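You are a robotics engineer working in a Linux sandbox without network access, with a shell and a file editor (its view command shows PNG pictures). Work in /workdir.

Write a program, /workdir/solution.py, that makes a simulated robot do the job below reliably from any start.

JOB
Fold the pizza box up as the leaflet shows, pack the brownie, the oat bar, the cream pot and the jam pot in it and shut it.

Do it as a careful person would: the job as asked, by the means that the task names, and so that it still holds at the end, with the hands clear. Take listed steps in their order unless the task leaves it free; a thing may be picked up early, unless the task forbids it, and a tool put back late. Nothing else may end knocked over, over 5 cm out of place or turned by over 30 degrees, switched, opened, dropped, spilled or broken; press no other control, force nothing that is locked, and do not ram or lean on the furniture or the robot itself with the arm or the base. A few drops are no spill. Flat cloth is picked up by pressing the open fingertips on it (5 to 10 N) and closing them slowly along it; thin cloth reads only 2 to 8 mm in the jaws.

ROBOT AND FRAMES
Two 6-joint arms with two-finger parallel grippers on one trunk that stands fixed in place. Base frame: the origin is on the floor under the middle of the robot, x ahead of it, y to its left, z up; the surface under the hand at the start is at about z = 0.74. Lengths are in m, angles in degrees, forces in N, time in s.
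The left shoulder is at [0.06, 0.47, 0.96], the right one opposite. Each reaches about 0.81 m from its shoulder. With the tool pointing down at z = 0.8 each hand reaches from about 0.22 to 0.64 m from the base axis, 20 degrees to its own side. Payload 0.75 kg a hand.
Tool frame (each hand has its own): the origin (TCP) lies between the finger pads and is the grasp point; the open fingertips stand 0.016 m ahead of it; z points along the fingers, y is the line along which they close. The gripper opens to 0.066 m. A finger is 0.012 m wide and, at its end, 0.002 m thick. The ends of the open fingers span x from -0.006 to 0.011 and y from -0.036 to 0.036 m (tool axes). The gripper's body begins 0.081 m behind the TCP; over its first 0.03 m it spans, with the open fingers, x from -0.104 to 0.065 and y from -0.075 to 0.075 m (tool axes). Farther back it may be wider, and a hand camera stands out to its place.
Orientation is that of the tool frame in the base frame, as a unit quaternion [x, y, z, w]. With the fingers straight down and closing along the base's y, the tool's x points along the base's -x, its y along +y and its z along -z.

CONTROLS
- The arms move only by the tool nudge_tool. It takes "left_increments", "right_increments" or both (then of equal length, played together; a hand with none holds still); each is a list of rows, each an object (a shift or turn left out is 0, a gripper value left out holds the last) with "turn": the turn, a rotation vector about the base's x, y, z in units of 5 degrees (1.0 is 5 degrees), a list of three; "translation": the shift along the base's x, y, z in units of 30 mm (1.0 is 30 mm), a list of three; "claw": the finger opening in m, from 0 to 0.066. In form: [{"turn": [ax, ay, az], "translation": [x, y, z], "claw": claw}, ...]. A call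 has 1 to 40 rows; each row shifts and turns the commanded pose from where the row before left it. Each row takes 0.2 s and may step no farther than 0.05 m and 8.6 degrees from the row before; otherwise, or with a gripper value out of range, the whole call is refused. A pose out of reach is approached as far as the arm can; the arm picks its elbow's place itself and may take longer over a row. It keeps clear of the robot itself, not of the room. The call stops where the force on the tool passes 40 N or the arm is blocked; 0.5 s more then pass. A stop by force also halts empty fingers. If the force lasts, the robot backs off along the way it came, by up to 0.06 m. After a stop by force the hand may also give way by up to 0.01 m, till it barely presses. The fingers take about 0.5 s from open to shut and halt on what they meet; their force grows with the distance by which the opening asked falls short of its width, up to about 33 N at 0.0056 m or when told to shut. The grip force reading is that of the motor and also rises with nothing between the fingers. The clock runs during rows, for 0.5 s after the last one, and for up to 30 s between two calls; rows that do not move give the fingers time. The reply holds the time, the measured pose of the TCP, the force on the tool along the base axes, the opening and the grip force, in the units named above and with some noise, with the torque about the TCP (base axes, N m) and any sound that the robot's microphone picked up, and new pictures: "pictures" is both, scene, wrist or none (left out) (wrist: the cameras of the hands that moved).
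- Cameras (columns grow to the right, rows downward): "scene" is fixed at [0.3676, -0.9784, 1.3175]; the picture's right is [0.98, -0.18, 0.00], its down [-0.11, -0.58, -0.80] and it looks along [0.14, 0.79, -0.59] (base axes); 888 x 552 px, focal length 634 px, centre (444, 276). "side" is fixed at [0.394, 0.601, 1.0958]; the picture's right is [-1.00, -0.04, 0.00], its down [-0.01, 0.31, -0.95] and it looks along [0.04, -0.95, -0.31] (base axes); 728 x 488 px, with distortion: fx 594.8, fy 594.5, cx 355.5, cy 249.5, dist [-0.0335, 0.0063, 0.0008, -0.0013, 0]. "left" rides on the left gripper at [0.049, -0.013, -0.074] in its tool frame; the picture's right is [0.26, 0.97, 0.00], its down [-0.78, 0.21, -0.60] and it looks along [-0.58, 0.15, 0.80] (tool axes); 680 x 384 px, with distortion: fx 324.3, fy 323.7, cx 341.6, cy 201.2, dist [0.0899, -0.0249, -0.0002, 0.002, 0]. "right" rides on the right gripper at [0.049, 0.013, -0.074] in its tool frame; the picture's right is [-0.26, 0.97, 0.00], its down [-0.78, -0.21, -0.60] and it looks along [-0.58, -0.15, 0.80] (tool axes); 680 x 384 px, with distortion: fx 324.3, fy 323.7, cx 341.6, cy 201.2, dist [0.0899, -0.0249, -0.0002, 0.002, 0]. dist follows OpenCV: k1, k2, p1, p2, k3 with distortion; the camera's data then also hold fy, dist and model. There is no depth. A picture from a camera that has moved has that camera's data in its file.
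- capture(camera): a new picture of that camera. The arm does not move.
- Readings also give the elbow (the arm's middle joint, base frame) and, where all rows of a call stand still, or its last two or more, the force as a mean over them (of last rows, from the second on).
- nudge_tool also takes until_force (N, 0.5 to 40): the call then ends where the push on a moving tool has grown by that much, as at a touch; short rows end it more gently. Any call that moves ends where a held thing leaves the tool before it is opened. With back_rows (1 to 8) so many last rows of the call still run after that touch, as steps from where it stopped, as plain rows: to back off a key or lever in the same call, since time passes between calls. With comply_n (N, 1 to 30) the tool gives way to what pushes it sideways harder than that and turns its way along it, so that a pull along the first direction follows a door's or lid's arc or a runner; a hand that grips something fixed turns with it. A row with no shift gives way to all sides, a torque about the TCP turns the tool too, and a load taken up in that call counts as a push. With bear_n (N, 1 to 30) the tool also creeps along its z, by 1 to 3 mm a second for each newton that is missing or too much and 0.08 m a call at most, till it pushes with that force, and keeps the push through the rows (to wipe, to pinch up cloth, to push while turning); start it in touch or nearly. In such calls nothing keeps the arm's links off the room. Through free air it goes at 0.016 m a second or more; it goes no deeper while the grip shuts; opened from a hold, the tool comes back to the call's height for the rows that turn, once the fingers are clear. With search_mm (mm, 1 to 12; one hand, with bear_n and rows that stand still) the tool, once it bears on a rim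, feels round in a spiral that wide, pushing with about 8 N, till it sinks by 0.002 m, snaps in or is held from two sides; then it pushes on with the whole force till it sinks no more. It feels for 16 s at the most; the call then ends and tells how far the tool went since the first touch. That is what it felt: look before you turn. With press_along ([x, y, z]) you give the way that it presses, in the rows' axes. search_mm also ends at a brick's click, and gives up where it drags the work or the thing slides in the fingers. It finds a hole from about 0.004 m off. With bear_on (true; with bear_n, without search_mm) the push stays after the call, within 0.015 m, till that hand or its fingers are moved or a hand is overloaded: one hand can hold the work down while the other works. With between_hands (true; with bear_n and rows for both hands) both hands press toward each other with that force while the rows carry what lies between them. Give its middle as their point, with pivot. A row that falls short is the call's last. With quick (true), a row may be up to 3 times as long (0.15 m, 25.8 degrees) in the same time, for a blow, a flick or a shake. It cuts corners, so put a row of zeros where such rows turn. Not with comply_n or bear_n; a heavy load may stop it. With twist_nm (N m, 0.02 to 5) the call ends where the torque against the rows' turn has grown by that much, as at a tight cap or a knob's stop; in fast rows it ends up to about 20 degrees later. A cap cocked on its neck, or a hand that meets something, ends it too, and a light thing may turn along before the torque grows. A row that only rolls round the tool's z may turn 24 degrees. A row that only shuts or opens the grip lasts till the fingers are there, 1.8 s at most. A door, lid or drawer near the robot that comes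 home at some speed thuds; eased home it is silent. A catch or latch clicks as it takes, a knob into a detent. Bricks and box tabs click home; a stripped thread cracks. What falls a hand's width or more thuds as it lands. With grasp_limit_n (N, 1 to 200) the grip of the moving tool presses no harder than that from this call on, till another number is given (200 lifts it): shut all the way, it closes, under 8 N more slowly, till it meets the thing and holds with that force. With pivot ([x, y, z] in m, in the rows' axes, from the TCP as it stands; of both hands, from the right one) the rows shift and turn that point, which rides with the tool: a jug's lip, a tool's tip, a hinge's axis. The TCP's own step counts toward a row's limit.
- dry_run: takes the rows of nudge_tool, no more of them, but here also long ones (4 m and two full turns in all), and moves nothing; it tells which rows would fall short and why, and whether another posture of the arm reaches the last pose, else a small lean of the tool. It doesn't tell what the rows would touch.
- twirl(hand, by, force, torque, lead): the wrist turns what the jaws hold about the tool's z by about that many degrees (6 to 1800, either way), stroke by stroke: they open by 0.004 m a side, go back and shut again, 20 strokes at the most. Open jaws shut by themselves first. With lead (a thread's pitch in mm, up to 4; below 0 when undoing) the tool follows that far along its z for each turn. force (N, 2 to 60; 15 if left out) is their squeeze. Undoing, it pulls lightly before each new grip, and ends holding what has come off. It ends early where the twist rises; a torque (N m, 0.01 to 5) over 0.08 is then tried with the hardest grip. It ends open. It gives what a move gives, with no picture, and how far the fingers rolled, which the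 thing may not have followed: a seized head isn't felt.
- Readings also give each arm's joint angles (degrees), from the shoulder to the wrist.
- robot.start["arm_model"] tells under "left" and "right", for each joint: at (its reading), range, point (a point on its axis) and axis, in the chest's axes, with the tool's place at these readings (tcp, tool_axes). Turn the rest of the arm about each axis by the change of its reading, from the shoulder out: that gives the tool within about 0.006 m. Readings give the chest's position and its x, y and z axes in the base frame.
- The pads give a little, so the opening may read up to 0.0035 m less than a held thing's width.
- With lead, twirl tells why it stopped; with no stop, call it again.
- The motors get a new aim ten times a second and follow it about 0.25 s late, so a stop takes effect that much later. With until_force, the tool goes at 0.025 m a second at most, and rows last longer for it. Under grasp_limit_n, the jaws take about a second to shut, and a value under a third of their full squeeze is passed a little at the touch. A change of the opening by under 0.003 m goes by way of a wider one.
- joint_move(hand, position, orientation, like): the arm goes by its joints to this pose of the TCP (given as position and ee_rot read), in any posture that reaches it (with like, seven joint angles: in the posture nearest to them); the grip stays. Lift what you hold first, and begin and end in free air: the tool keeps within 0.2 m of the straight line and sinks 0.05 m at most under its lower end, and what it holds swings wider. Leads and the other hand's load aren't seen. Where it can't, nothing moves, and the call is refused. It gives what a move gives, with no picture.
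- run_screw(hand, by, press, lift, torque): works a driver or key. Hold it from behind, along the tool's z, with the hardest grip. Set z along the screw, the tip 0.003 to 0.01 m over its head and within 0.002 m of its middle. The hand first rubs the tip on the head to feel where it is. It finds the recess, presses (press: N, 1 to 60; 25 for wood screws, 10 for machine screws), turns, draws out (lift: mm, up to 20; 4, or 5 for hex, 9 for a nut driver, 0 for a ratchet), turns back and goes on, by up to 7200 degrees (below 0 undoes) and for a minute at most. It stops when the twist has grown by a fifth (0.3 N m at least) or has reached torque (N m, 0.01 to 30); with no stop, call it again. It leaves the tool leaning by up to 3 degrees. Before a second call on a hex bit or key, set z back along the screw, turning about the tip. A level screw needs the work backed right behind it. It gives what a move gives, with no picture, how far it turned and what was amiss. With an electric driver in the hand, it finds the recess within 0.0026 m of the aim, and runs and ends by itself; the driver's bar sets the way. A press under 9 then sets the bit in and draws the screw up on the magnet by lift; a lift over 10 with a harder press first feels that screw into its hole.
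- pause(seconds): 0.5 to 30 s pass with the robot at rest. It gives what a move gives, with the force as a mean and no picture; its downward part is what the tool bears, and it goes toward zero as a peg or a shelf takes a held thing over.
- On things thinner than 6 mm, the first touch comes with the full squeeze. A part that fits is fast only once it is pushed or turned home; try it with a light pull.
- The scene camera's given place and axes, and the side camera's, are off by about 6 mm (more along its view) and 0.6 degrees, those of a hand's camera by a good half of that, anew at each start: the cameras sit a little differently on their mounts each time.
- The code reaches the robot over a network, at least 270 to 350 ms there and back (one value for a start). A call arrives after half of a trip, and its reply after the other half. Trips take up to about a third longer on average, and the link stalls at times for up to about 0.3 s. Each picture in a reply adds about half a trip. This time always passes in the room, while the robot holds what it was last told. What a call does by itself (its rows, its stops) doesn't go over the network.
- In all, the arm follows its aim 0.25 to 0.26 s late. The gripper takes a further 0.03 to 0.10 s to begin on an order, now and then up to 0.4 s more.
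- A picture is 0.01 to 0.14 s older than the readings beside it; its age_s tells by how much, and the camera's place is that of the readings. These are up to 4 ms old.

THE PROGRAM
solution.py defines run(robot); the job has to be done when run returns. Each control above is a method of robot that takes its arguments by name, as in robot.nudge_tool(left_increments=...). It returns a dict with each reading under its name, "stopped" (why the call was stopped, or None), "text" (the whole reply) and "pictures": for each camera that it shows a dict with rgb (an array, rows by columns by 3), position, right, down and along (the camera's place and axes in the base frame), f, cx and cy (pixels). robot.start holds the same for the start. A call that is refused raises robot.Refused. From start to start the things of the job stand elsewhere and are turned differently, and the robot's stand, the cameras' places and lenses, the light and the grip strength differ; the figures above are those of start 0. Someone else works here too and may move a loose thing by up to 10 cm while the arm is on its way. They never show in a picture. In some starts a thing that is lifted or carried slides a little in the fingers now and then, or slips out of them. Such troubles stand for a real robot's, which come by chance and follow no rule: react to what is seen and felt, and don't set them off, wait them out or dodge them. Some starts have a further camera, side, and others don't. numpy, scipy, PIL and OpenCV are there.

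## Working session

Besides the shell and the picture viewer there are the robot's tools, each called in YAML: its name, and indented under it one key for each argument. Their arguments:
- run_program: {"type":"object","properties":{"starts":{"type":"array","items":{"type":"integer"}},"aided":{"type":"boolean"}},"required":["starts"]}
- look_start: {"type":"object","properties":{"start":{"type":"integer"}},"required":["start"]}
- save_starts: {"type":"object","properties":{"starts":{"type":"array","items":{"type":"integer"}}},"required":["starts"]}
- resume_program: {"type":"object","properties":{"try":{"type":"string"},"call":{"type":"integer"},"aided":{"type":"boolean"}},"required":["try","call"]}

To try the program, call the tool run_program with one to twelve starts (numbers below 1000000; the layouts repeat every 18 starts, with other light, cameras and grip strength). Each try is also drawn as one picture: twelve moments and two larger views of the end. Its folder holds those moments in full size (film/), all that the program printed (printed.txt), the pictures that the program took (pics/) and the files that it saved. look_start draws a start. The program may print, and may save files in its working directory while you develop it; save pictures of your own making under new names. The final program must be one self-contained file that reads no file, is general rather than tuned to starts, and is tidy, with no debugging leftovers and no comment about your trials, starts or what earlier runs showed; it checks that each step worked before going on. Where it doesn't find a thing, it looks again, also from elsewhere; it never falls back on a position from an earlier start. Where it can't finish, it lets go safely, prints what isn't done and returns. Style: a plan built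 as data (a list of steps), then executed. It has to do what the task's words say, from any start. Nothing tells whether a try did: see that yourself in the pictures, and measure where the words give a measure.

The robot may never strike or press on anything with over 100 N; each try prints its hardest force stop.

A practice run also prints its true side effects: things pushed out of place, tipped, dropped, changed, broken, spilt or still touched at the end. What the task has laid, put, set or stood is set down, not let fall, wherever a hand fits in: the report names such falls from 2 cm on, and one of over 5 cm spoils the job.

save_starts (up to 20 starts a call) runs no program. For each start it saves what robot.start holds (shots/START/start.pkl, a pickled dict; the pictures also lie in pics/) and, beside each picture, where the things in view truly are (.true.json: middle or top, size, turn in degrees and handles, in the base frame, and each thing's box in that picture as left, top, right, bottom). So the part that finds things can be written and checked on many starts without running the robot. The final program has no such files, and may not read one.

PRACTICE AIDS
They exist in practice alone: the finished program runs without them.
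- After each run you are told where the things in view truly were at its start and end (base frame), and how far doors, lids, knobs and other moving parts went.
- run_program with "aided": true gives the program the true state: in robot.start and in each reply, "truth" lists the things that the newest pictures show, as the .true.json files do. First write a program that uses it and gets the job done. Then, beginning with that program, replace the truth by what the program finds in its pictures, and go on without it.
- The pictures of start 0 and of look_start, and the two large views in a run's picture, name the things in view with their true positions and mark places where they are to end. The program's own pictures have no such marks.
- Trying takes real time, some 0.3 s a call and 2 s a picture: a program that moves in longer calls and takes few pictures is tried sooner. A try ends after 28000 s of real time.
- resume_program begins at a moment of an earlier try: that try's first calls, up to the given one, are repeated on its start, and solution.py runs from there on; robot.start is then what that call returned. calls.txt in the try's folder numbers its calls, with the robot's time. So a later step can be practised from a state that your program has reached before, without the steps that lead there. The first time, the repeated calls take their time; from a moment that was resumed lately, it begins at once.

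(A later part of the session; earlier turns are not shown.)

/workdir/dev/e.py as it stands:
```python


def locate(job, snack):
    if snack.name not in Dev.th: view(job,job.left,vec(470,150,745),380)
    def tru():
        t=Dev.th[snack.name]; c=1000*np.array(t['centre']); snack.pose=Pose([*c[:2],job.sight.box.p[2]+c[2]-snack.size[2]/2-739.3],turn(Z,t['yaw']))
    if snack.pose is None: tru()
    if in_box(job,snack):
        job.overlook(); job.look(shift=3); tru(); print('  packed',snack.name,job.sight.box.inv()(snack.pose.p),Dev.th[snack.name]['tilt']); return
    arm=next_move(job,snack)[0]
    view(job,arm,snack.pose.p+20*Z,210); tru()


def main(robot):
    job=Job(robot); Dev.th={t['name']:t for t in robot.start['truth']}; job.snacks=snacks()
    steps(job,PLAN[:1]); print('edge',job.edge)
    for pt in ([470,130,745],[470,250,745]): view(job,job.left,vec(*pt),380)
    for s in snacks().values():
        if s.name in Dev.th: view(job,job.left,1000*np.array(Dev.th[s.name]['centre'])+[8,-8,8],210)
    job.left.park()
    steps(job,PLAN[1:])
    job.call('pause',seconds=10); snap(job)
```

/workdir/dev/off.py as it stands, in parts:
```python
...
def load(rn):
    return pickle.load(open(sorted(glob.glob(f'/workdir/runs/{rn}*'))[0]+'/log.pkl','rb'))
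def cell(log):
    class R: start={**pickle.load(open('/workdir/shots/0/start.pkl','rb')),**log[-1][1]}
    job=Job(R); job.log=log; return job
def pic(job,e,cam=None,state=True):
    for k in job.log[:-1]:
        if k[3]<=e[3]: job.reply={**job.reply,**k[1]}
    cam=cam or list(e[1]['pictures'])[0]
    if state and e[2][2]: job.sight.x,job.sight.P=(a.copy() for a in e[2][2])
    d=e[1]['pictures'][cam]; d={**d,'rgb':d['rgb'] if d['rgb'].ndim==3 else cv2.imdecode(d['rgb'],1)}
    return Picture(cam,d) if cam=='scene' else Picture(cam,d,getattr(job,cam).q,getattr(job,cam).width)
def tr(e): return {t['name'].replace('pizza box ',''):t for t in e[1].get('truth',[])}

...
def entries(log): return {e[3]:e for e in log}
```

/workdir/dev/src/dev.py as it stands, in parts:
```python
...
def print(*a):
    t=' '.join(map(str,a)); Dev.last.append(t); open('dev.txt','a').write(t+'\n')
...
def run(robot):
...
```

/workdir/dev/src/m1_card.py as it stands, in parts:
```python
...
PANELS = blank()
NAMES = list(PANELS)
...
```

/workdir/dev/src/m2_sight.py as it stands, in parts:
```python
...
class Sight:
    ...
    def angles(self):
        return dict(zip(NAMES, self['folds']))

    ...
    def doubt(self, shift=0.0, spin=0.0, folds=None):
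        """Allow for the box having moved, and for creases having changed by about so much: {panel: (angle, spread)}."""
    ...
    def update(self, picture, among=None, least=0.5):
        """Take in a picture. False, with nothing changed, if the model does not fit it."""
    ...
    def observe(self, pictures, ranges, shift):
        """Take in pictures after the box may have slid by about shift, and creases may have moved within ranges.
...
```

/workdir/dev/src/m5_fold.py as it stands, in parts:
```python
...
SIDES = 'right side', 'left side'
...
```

View /workdir/dev/a.png

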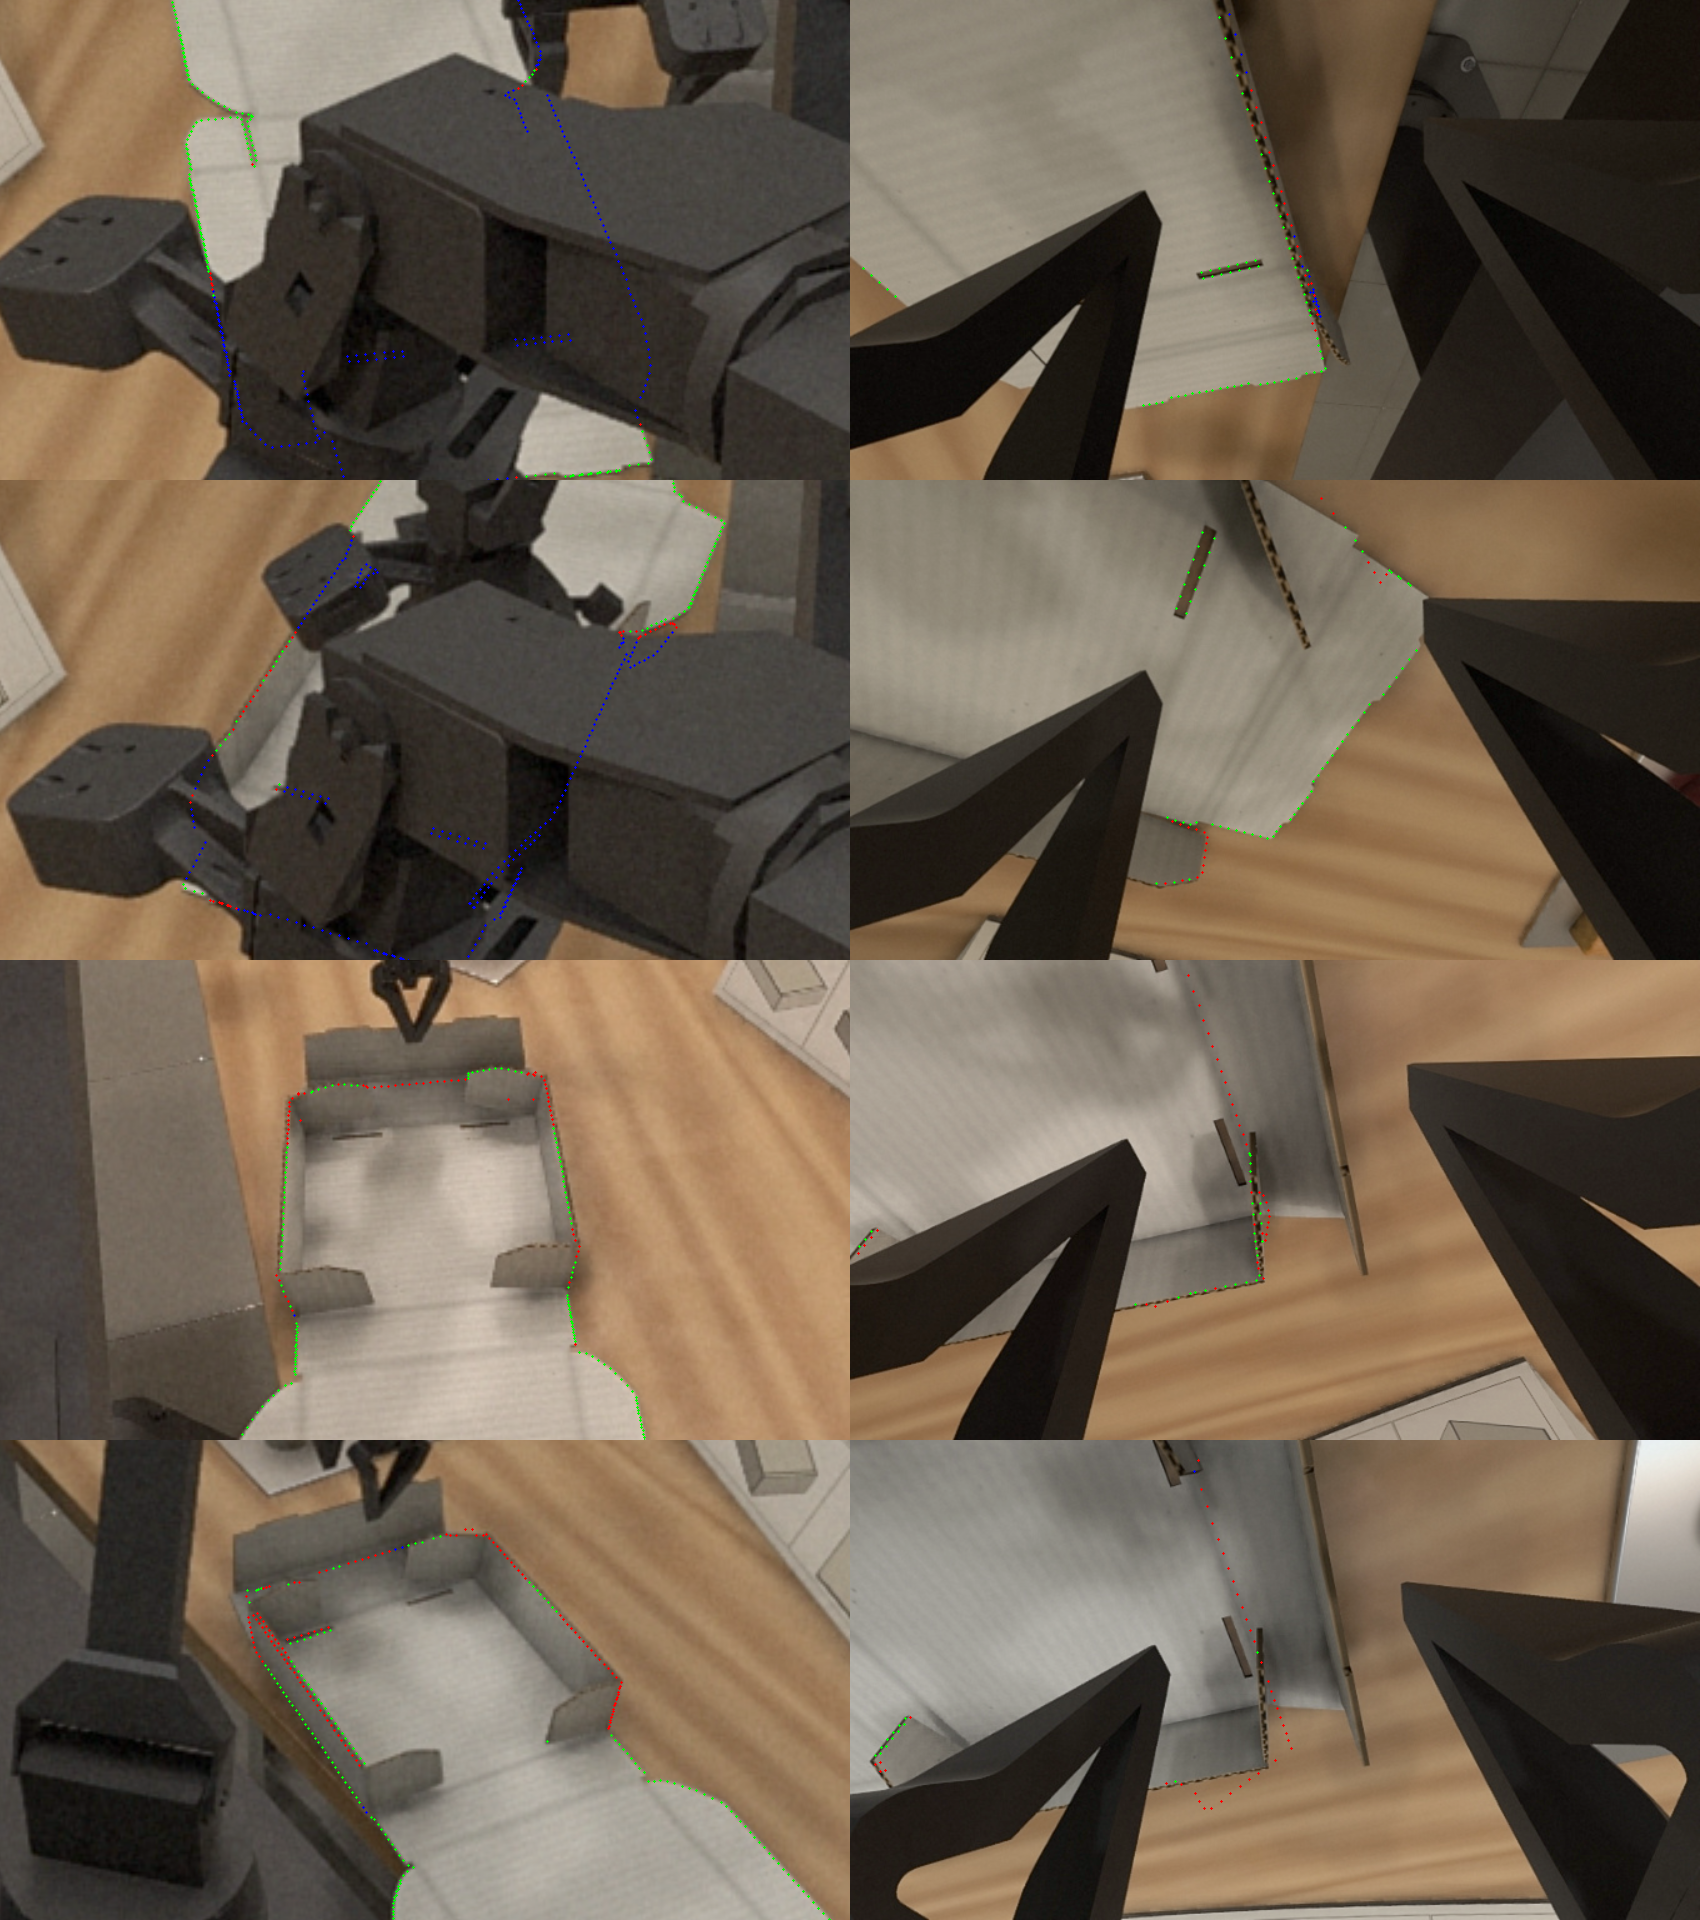

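```bash
cd /workdir/dev; python - <<'E'
import pickle,numpy as np
np.set_printoptions(precision=2,suppress=True)
for s in range(18):
    d=pickle.load(open(f'/workdir/shots/{s}/start.pkl','rb')); p=d['pictures']['scene']
    print(s,np.array(p['position']),np.array(p['along']),p['rgb'].shape[:2],round(p['f']),np.array(d['left_position']),np.array(d['right_position']),d['pictures']['right']['rgb'].shape[:2],round(d['pictures']['right']['f']))
E
cat > bench.py <<'E'
# re-does the looks after bites in logged runs; bench.py run...
from off import *
from multiprocessing import Pool
SH={'right side':'RS','left side':'LS','right front ear':'RFE','left front ear':'LFE','right back ear':'RBE','left back ear':'LBE','front wall':'FW','wall top':'WT','inner wall':'IW','back wall':'BW','right lid wing':'RW','left lid wing':'LW','lid flap':'LF'}
LONG={v:k for k,v in SH.items()}
def cases(rn):
    log=load(rn); E=entries(log); out=[]; known={}
    for n in sorted(E):
        e=E[n]
        if n<3 or not e[2]: continue
        if e[2][0]=='capture' and e[2][1]['camera']=='right' and E[n-1][2][1].get('camera')=='scene':
            before=dict(known); now={k:v['now'] for m in (n-1,n) for k,v in tr(E[m]).items() if 'now' in v}; known.update(now)
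            paused=any(E[m][2][0]=='pause' for m in range(n-7,n-1)) and not any(E[m][2][0]=='capture' for m in range(n-4,n-1))
            if paused and e[0].startswith('fold'): out.append((n,LONG[e[0].split()[1]],before,dict(known)))
    return log,E,out
def one(rn):
    log,E,cs=cases(rn); job=cell(log); res=[]
    for n,name,before,after in cs:
        p2=pic(job,E[n]); p1=pic(job,E[n-1]); S=job.sight
        for k,v in before.items():
            if k in NAMES and abs(S.angles[k]-v)>7 and k not in('wall top','inner wall'): S.doubt(folds={k:(v,2)})
        start=before.get(name,0); t=after.get(name,np.nan)
        ranges={name:(max(-2,start-6),t+14)}
        if 'ear' in name: w=PANELS[name].parent; ranges[w]=(max(72,S.angles[w]-10),min(91,S.angles[w]+9))
        if 'side' in name and t>75: S.doubt(folds={e:(-7,4) for e in NAMES if PANELS[e].parent==name})
        if name=='front wall': ranges.update({s:(70,90) for s in SIDES})
        ok=S.observe([p1,p2],ranges,10 if 'ear' not in name else 6)
        res.append((rn[-7:],n,ok,{SH[k]:(round(S.angles[k]),after.get(k)) for k in ranges},S.match[0]))
    return res
if __name__=='__main__':
    with Pool(2) as P: R=sum(P.map(one,sys.argv[1:]),[])
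    errs=[abs(a-b) for r in R for a,b in r[3].values() if b is not None]
    for r in R:
        if not r[2] or any(b is not None and abs(a-b)>4.5 for a,b in r[3].values()): print(r)
    print(len(R),'mean err %.2f'%np.mean(errs),'>4.5:',sum(e>4.5 for e in errs),'match %.2f'%np.mean([r[4] for r in R]),'min %.2f'%np.min([r[4] for r in R]))
E
time OMP_NUM_THREADS=1 python bench.py 079_start{0,1,2,3,4,6,9,14}
```

```text
0 [ 0.37 -0.98  1.32] [ 0.14  0.79 -0.59] (552, 888) 634 [0.35 0.05 1.02] [ 0.39 -0.21  1.01] (384, 680) 324
1 [ 0.27 -0.97  1.38] [ 0.25  0.74 -0.62] (552, 888) 532 [0.38 0.18 1.  ] [ 0.32 -0.14  1.03] (384, 680) 324
2 [-0.1  -0.78  1.96] [ 0.32  0.44 -0.84] (552, 888) 758 [0.28 0.07 1.06] [ 0.37 -0.2   1.05] (384, 680) 324
3 [ 0.51 -0.82  1.47] [-0.02  0.72 -0.69] (552, 888) 526 [0.31 0.18 1.08] [ 0.39 -0.15  0.97] (384, 680) 324
4 [ 0.15 -0.84  1.47] [ 0.32  0.7  -0.64] (552, 888) 620 [0.36 0.21 1.04] [ 0.28 -0.08  1.06] (384, 680) 324
5 [ 0.43 -0.64  1.66] [-0.03  0.53 -0.84] (552, 888) 497 [0.4  0.25 0.97] [ 0.28 -0.09  1.07] (384, 680) 324
6 [-0.22 -1.08  1.6 ] [ 0.46  0.66 -0.59] (552, 888) 758 [0.33 0.13 1.04] [ 0.4  -0.22  1.01] (384, 680) 324
7 [ 0.32 -0.93  1.38] [ 0.13  0.79 -0.6 ] (552, 888) 540 [0.43 0.28 1.02] [ 0.34 -0.1   0.97] (384, 680) 324
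8 [ 0.01 -1.15  1.58] [ 0.31  0.72 -0.62] (552, 888) 758 [0.28 0.09 1.07] [ 0.32 -0.16  1.03] (384, 680) 324
9 [-0.13  0.39  1.46] [ 0.52 -0.54 -0.66] (552, 888) 758 [0.37 0.2  1.04] [ 0.27 -0.12  1.07] (384, 680) 324
10 [ 0.23 -0.92  1.45] [ 0.32  0.69 -0.65] (552, 888) 566 [0.33 0.12 1.  ] [ 0.31 -0.17  1.06] (384, 680) 324
11 [ 0.3  -0.87  1.46] [ 0.17  0.68 -0.72] (552, 888) 575 [0.34 0.1  1.03] [ 0.37 -0.19  1.01] (384, 680) 324
12 [ 0.15 -1.19  1.6 ] [ 0.28  0.76 -0.59] (552, 888) 758 [0.4  0.24 0.99] [ 0.29 -0.05  1.03] (384, 680) 324
13 [ 0.11 -0.85  1.37] [ 0.37  0.74 -0.56] (552, 888) 619 [0.4  0.32 1.04] [ 0.29 -0.05  1.07] (384, 680) 324
14 [0.29 0.57 1.46] [ 0.16 -0.66 -0.73] (552, 888) 724 [0.28 0.09 1.06] [ 0.37 -0.2   1.01] (384, 680) 324
15 [ 0.18 -1.13  1.65] [ 0.18  0.73 -0.66] (552, 888) 758 [0.34 0.1  1.05] [ 0.36 -0.22  1.01] (384, 680) 324
16 [ 0.25 -0.67  1.65] [ 0.17  0.54 -0.83] (552, 888) 462 [0.35 0.23 1.03] [ 0.29 -0.03  1.05] (384, 680) 324
17 [0.79 0.3  1.57] [-0.41 -0.42 -0.81] (552, 888) 642 [0.33 0.12 1.  ] [ 0.33 -0.13  0.98] (384, 680) 324
('_start3', 343, True, {'WT': (34, 39.9)}, np.float64(0.8424657534246577))
('_start3', 357, True, {'WT': (60, 65.7)}, np.float64(0.7494226327944574))
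('_start4', 219, True, {'RBE': (45, 39.9), 'RS': (81, 87.7)}, np.float64(0.9196428571428571))
('_start4', 341, True, {'WT': (62, 57.2)}, np.float64(0.8311840562719813))
('_start9', 379, True, {'WT': (32, 38.3)}, np.float64(0.777408637873754))
('_start9', 392, True, {'WT': (60, 65.1)}, np.float64(0.7401574803149608))
('start14', 145, True, {'RFE': (12, 41.3), 'RS': (74, 86.5)}, np.float64(0.7469879518072289))
('start14', 175, True, {'RFE': (81, 80.5), 'RS': (81, 85.8)}, np.float64(0.8707482993197279))
131 mean err 1.23 >4.5: 10 match 0.91 min 0.66
real	1m19.731s
user	2m31.588s
sys	0m2.998s
```

```bash
cd /workdir/dev; ls; wc -l src/*.py e.py; cat src/m0_geom.py src/m1_card.py
```

```text
a.png
all0.png
all1.png
an1.py
an14.py
an14b.py
an14c.py
an14d.py
an14e.py
an2.py
b.png
bench.py
cal.py
e.py
e1.py
f00.png
f04.png
f05.png
f06.png
f07.png
f08.png
f09.png
f10.png
f11.png
f12.png
f13.png
f14.png
f15.png
f16.png
fit0.py
g1.py
kin.py
lag0.npy
lag13.npy
lag7.npy
lib0.py
lib1.py
m1_old.py
meas0.pkl
meas13.pkl
meas7.pkl
mk.sh
mont.py
off.py
old_m4.py
pnp0.pkl
reach.py
src
t1.py
t10.py
t11.py
t12.py
t13.py
t14.py
t15.py
t16.py
t17.py
t18.py
t2.py
t3.py
t4.py
t5.py
t6.py
t7.py
t8.py
t9.py
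tau0.npz
tau13.npz
tau7.npz
top.py
tv.py
util.py
v.py
x.py
x_old.py
x_old2.py
x_old3.py
   83 src/dev.py
  107 src/m0_geom.py
  109 src/m1_card.py
  325 src/m2_sight.py
  166 src/m3_arm.py
   72 src/m4_job.py
  320 src/m5_fold.py
  157 src/m6_lid.py
   90 src/m7_pack.py
   31 src/m8_plan.py
   22 e.py
 1482 total
"""Fold a pizza box blank, pack four snacks in it and shut it.

Lengths are in mm and angles in degrees. The box frame lies on the table under the middle of
the box's floor: x toward its right side, y toward its lid, z up.
"""
import cv2
import numpy as np
from scipy.ndimage import map_coordinates
from scipy.spatial.transform import Rotation

X, Y, Z = np.eye(3)
TIP = np.array([3.2, 0, 16])
OPEN = 66.0


class Trouble(Exception):
    """A step could not be finished."""


def vec(*values):
    return np.array(values, float)


def unit(v):
    return v / np.linalg.norm(v, axis=-1, keepdims=True)


def turn(axis, angle):
    return cv2.Rodrigues(np.radians(angle) * np.asarray(axis, float))[0]


def rotvec(R):
    return Rotation.from_matrix(R).as_rotvec(degrees=True)


def wrap(angle):
    return (angle + 180) % 360 - 180


class Pose:
    """A rigid placement; pose @ pose chains two, pose(points) carries points."""

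    def __init__(self, p=(0, 0, 0), R=np.eye(3)):
        self.p, self.R = np.array(p, float), R

    def __matmul__(self, other):
        return Pose(self(other.p), self.R @ other.R)

    def __call__(self, points):
        return np.asarray(points, float) @ self.R.T + self.p

    def __add__(self, shift):
        return Pose(self.p + shift, self.R)

    def inv(self):
        return Pose(-self.p @ self.R, self.R.T)

    def toward(self, other, share):
        return Pose(self.p + share * (other.p - self.p), turn(rotvec(other.R @ self.R.T), share) @ self.R)


def swing(point, axis, angle):
    """The turn about a line."""
    R = turn(axis, angle)
    return Pose(point - R @ point, R)


class Chain:
    """An arm's six joints, from the shoulder to the middle between the fingertips."""
    JOINTS = [0, 1, 3, 4, 5, 6]

    def __init__(self, model, chest):
        self.zero = np.array(model['at'])[self.JOINTS]
        self.range = np.array(model['range'])[self.JOINTS]
        self.points = chest(1000 * np.array(model['point'])[self.JOINTS])
        self.axes = unit(np.array(model['axis'])[self.JOINTS]) @ chest.R.T
        tool = Pose(1000 * np.array(model['tcp']), Rotation.from_matrix(np.array(model['tool_axes']).T).as_matrix())
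        self.tool = chest @ tool @ Pose(TIP)

    def forward(self, q):
        """The fingertips' pose and each joint's axis and point."""
        R, p, axes, points = np.eye(3), np.zeros(3), np.empty((6, 3)), np.empty((6, 3))
        for i in range(6):
            axes[i], points[i] = R @ self.axes[i], R @ self.points[i] + p
            R = R @ turn(self.axes[i], q[i] - self.zero[i])
            p = points[i] - R @ self.points[i]
        return Pose(p, R) @ self.tool, axes, points

    def inverse(self, pose, q):
        """The joint angles near q for a pose, and how far they miss it."""
        for _ in range(40):
            now, axes, points = self.forward(q)
            miss = np.r_[pose.p - now.p, 200 * np.radians(rotvec(pose.R @ now.R.T))]
            if np.linalg.norm(miss) < 0.02:
                break
            J = np.vstack([np.cross(axes, now.p - points).T, 200 * axes.T])
            step = np.degrees(J.T @ np.linalg.solve(J @ J.T + 10 * np.eye(6), miss))
            q = np.clip(q + step * min(1, 20 / np.abs(step).max()), *self.range.T)
        return q, np.linalg.norm(miss)

    def weight(self, q):
        """Roughly the torque that the arm's own weight puts on each joint, in N m."""
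        pose, axes, points = self.forward(q)
        masses = [(0.9, pose(vec(15, 0, -136)), 6), (0.7, (points[2] + points[4]) / 2, 3), (1.2, (points[1] + points[2]) / 2, 2)]
        return sum(-0.00981 * kg * np.cross(axes, at - points)[:, 2] * (np.arange(6) < n) for kg, at, n in masses)


CARD = 3.0


class Panel:
    """A convex piece of the blank, as it lies flat, with the crease that joins it to its parent."""

    def __init__(self, parent, crease, out, outline):
        self.parent, self.out = parent, vec(*out, 0)
        self.crease, self.axis = vec(*crease, CARD / 2), np.cross(self.out, Z)
        self.outline = np.array(outline, float)
        along = np.roll(self.outline, -1, 0) - self.outline
        normals = unit(along[:, ::-1] * [1, -1])
        self.normals = normals * np.sign((self.outline[0] - self.outline.mean(0)) @ normals[0])
        self.planes = np.vstack([Z, -Z, np.c_[self.normals, np.zeros(len(normals))]])
        self.limits = np.r_[CARD, 0, (self.normals * self.outline).sum(1)]

    def covers(self, points):
        return (points[:, :2] @ self.normals.T <= self.limits[2:]).all(1)


def strip(y0, half0, y1, half1, x=0):
    return [(x - half0, y0), (x + half0, y0), (x + half1, y1), (x - half1, y1)]


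def blank():
    panels = {
        'floor': Panel(None, (0, 0), (0, 1), strip(-91.5, 86.5, 91.5, 86.5)),
        'front wall': Panel('floor', (0, -91.5), (0, -1), strip(-91.5, 88, -134.6, 88)),
        'wall top': Panel('front wall', (0, -134.6), (0, -1), strip(-134.6, 83.5, -141.6, 83.5)),
        'inner wall': Panel('wall top', (0, -141.6), (0, -1), strip(-141.6, 83.5, -182.3, 81.2)),
        'back wall': Panel('floor', (0, 91.5), (0, 1), strip(91.5, 87, 135.2, 87)),
        'lid': Panel('back wall', (0, 135.2), (0, 1), strip(135.2, 82.7, 308, 82.7)),
        'lid flap': Panel('lid', (0, 308.6), (0, 1), strip(308, 77.3, 342, 66))}
    for side, s in (('right', 1), ('left', -1)):
        for name, parent, crease, out, outline in [
                ('side', 'floor', (86.5, 0), (1, 0), [(86.5, -88), (129.8, -88), (129.8, 88), (86.5, 88)]),
                ('front ear', side + ' side', (0, -88), (0, -1), [(90, -88), (90, -143.8), (118, -143.8), (128, -123), (128, -88)]),
                ('back ear', side + ' side', (0, 88), (0, 1), [(90, 88), (90, 138.2), (118, 138.2), (128, 118), (128, 88)]),
                ('lid wing', 'lid', (81.5, 0), (1, 0), [(82.7, 139.5), (94.5, 144.4), (106.8, 159), (117.3, 178.6), (117.3, 287), (82.7, 301.2)]),
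                ('tab', 'inner wall', (0, -182), (0, -1), strip(-182.3, 16.5, -185.2, 15, 48))]:
            panels[f'{side} {name}'] = Panel(parent, np.multiply(crease, [s, 1]), np.multiply(out, [s, 1]), np.multiply(outline, [s, 1]))
    return panels


PANELS = blank()
NAMES = list(PANELS)
SLOTS = [Panel(None, (0, 0), (0, 1), strip(-86.8, 18, -82.4, 18, x)) for x in (-47.8, 47.8)]


def folded(angles):
    """Each panel's pose in the box frame."""
    poses = {'floor': Pose()}
    for name, panel in list(PANELS.items())[1:]:
        poses[name] = poses[panel.parent] @ swing(panel.crease, panel.axis, angles[name])
    return poses


def hangs_on(name, ancestor):
    return name is not None and (name == ancestor or hangs_on(PANELS[name].parent, ancestor))


def rim_points(panel, spacing):
    points, normals = [], []
    for a, b, normal in zip(panel.outline, np.roll(panel.outline, -1, 0), panel.normals):
        length = np.linalg.norm(b - a)
        if length > 8:
            for share in np.linspace(2.5 / length, 1 - 2.5 / length, max(2, round(length / spacing))):
                points.append([*(a + share * (b - a)), CARD])
                normals.append([*normal, 0])
    return np.reshape(points, (-1, 3)), np.reshape(normals, (-1, 3))


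def joined(points, normals):
    """Whether the blank goes on beyond these points of a panel's rim."""
    return np.any([panel.covers(points + 0.5 * normals) for panel in PANELS.values()], 0)


def card_edges():
    """Points on the cut edges of both faces and on the creases' outside, in the flat blank: panel, place and direction."""
    parts = []
    for name, panel in [*PANELS.items(), *(('floor', slot) for slot in SLOTS)]:
        points, normals = rim_points(panel, 5)
        slot = panel in SLOTS
        for face, keep in ((points, slot | ~joined(points, normals)), (points - CARD * Z, np.full(len(points), not slot))):
            parts.append((np.full(keep.sum(), NAMES.index(name)), face[keep], np.cross(Z, normals[keep])))
    return [np.concatenate(column) for column in zip(*parts)]


EDGE_PANEL, EDGE_POINT, EDGE_ALONG = card_edges()
WHITE = {name: np.r_[True, True, joined((panel.outline + np.roll(panel.outline, -1, 0)) / 2, panel.normals)] for name, panel in PANELS.items()}
OWNERS = np.array([[hangs_on(name, ancestor) for ancestor in NAMES] for name in NAMES])


def cast(poses, origin, rays):
    """For rays in the box frame: how bright a face they first meet (1 white, less in shade, 0 none), and how far away."""
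    depth, white = np.full(len(rays), np.inf), np.zeros(len(rays))
    for name, panel in PANELS.items():
        start, ways = poses[name].inv()(origin), rays @ poses[name].R
        rate = ways @ panel.planes.T + 1e-12
        reach = (panel.limits - panel.planes @ start) / rate
        entries = np.where(rate < 0, reach, -np.inf)
        enter = entries.max(1)
        hit = (enter > 0) & (enter < np.where(rate > 0, reach, np.inf).min(1)) & (enter < depth)
        faces = WHITE[name] * np.where(panel.planes @ poses[name].R[2] > 0.5, 1, 0.3)
        face = np.r_[1, faces[1:]][entries[hit].argmax(1)]
        if name == 'floor':
            face *= ~np.any([slot.covers(start + enter[hit, None] * ways[hit]) for slot in SLOTS], 0)
        depth[hit], white[hit] = enter[hit], face
    return white, depth
```

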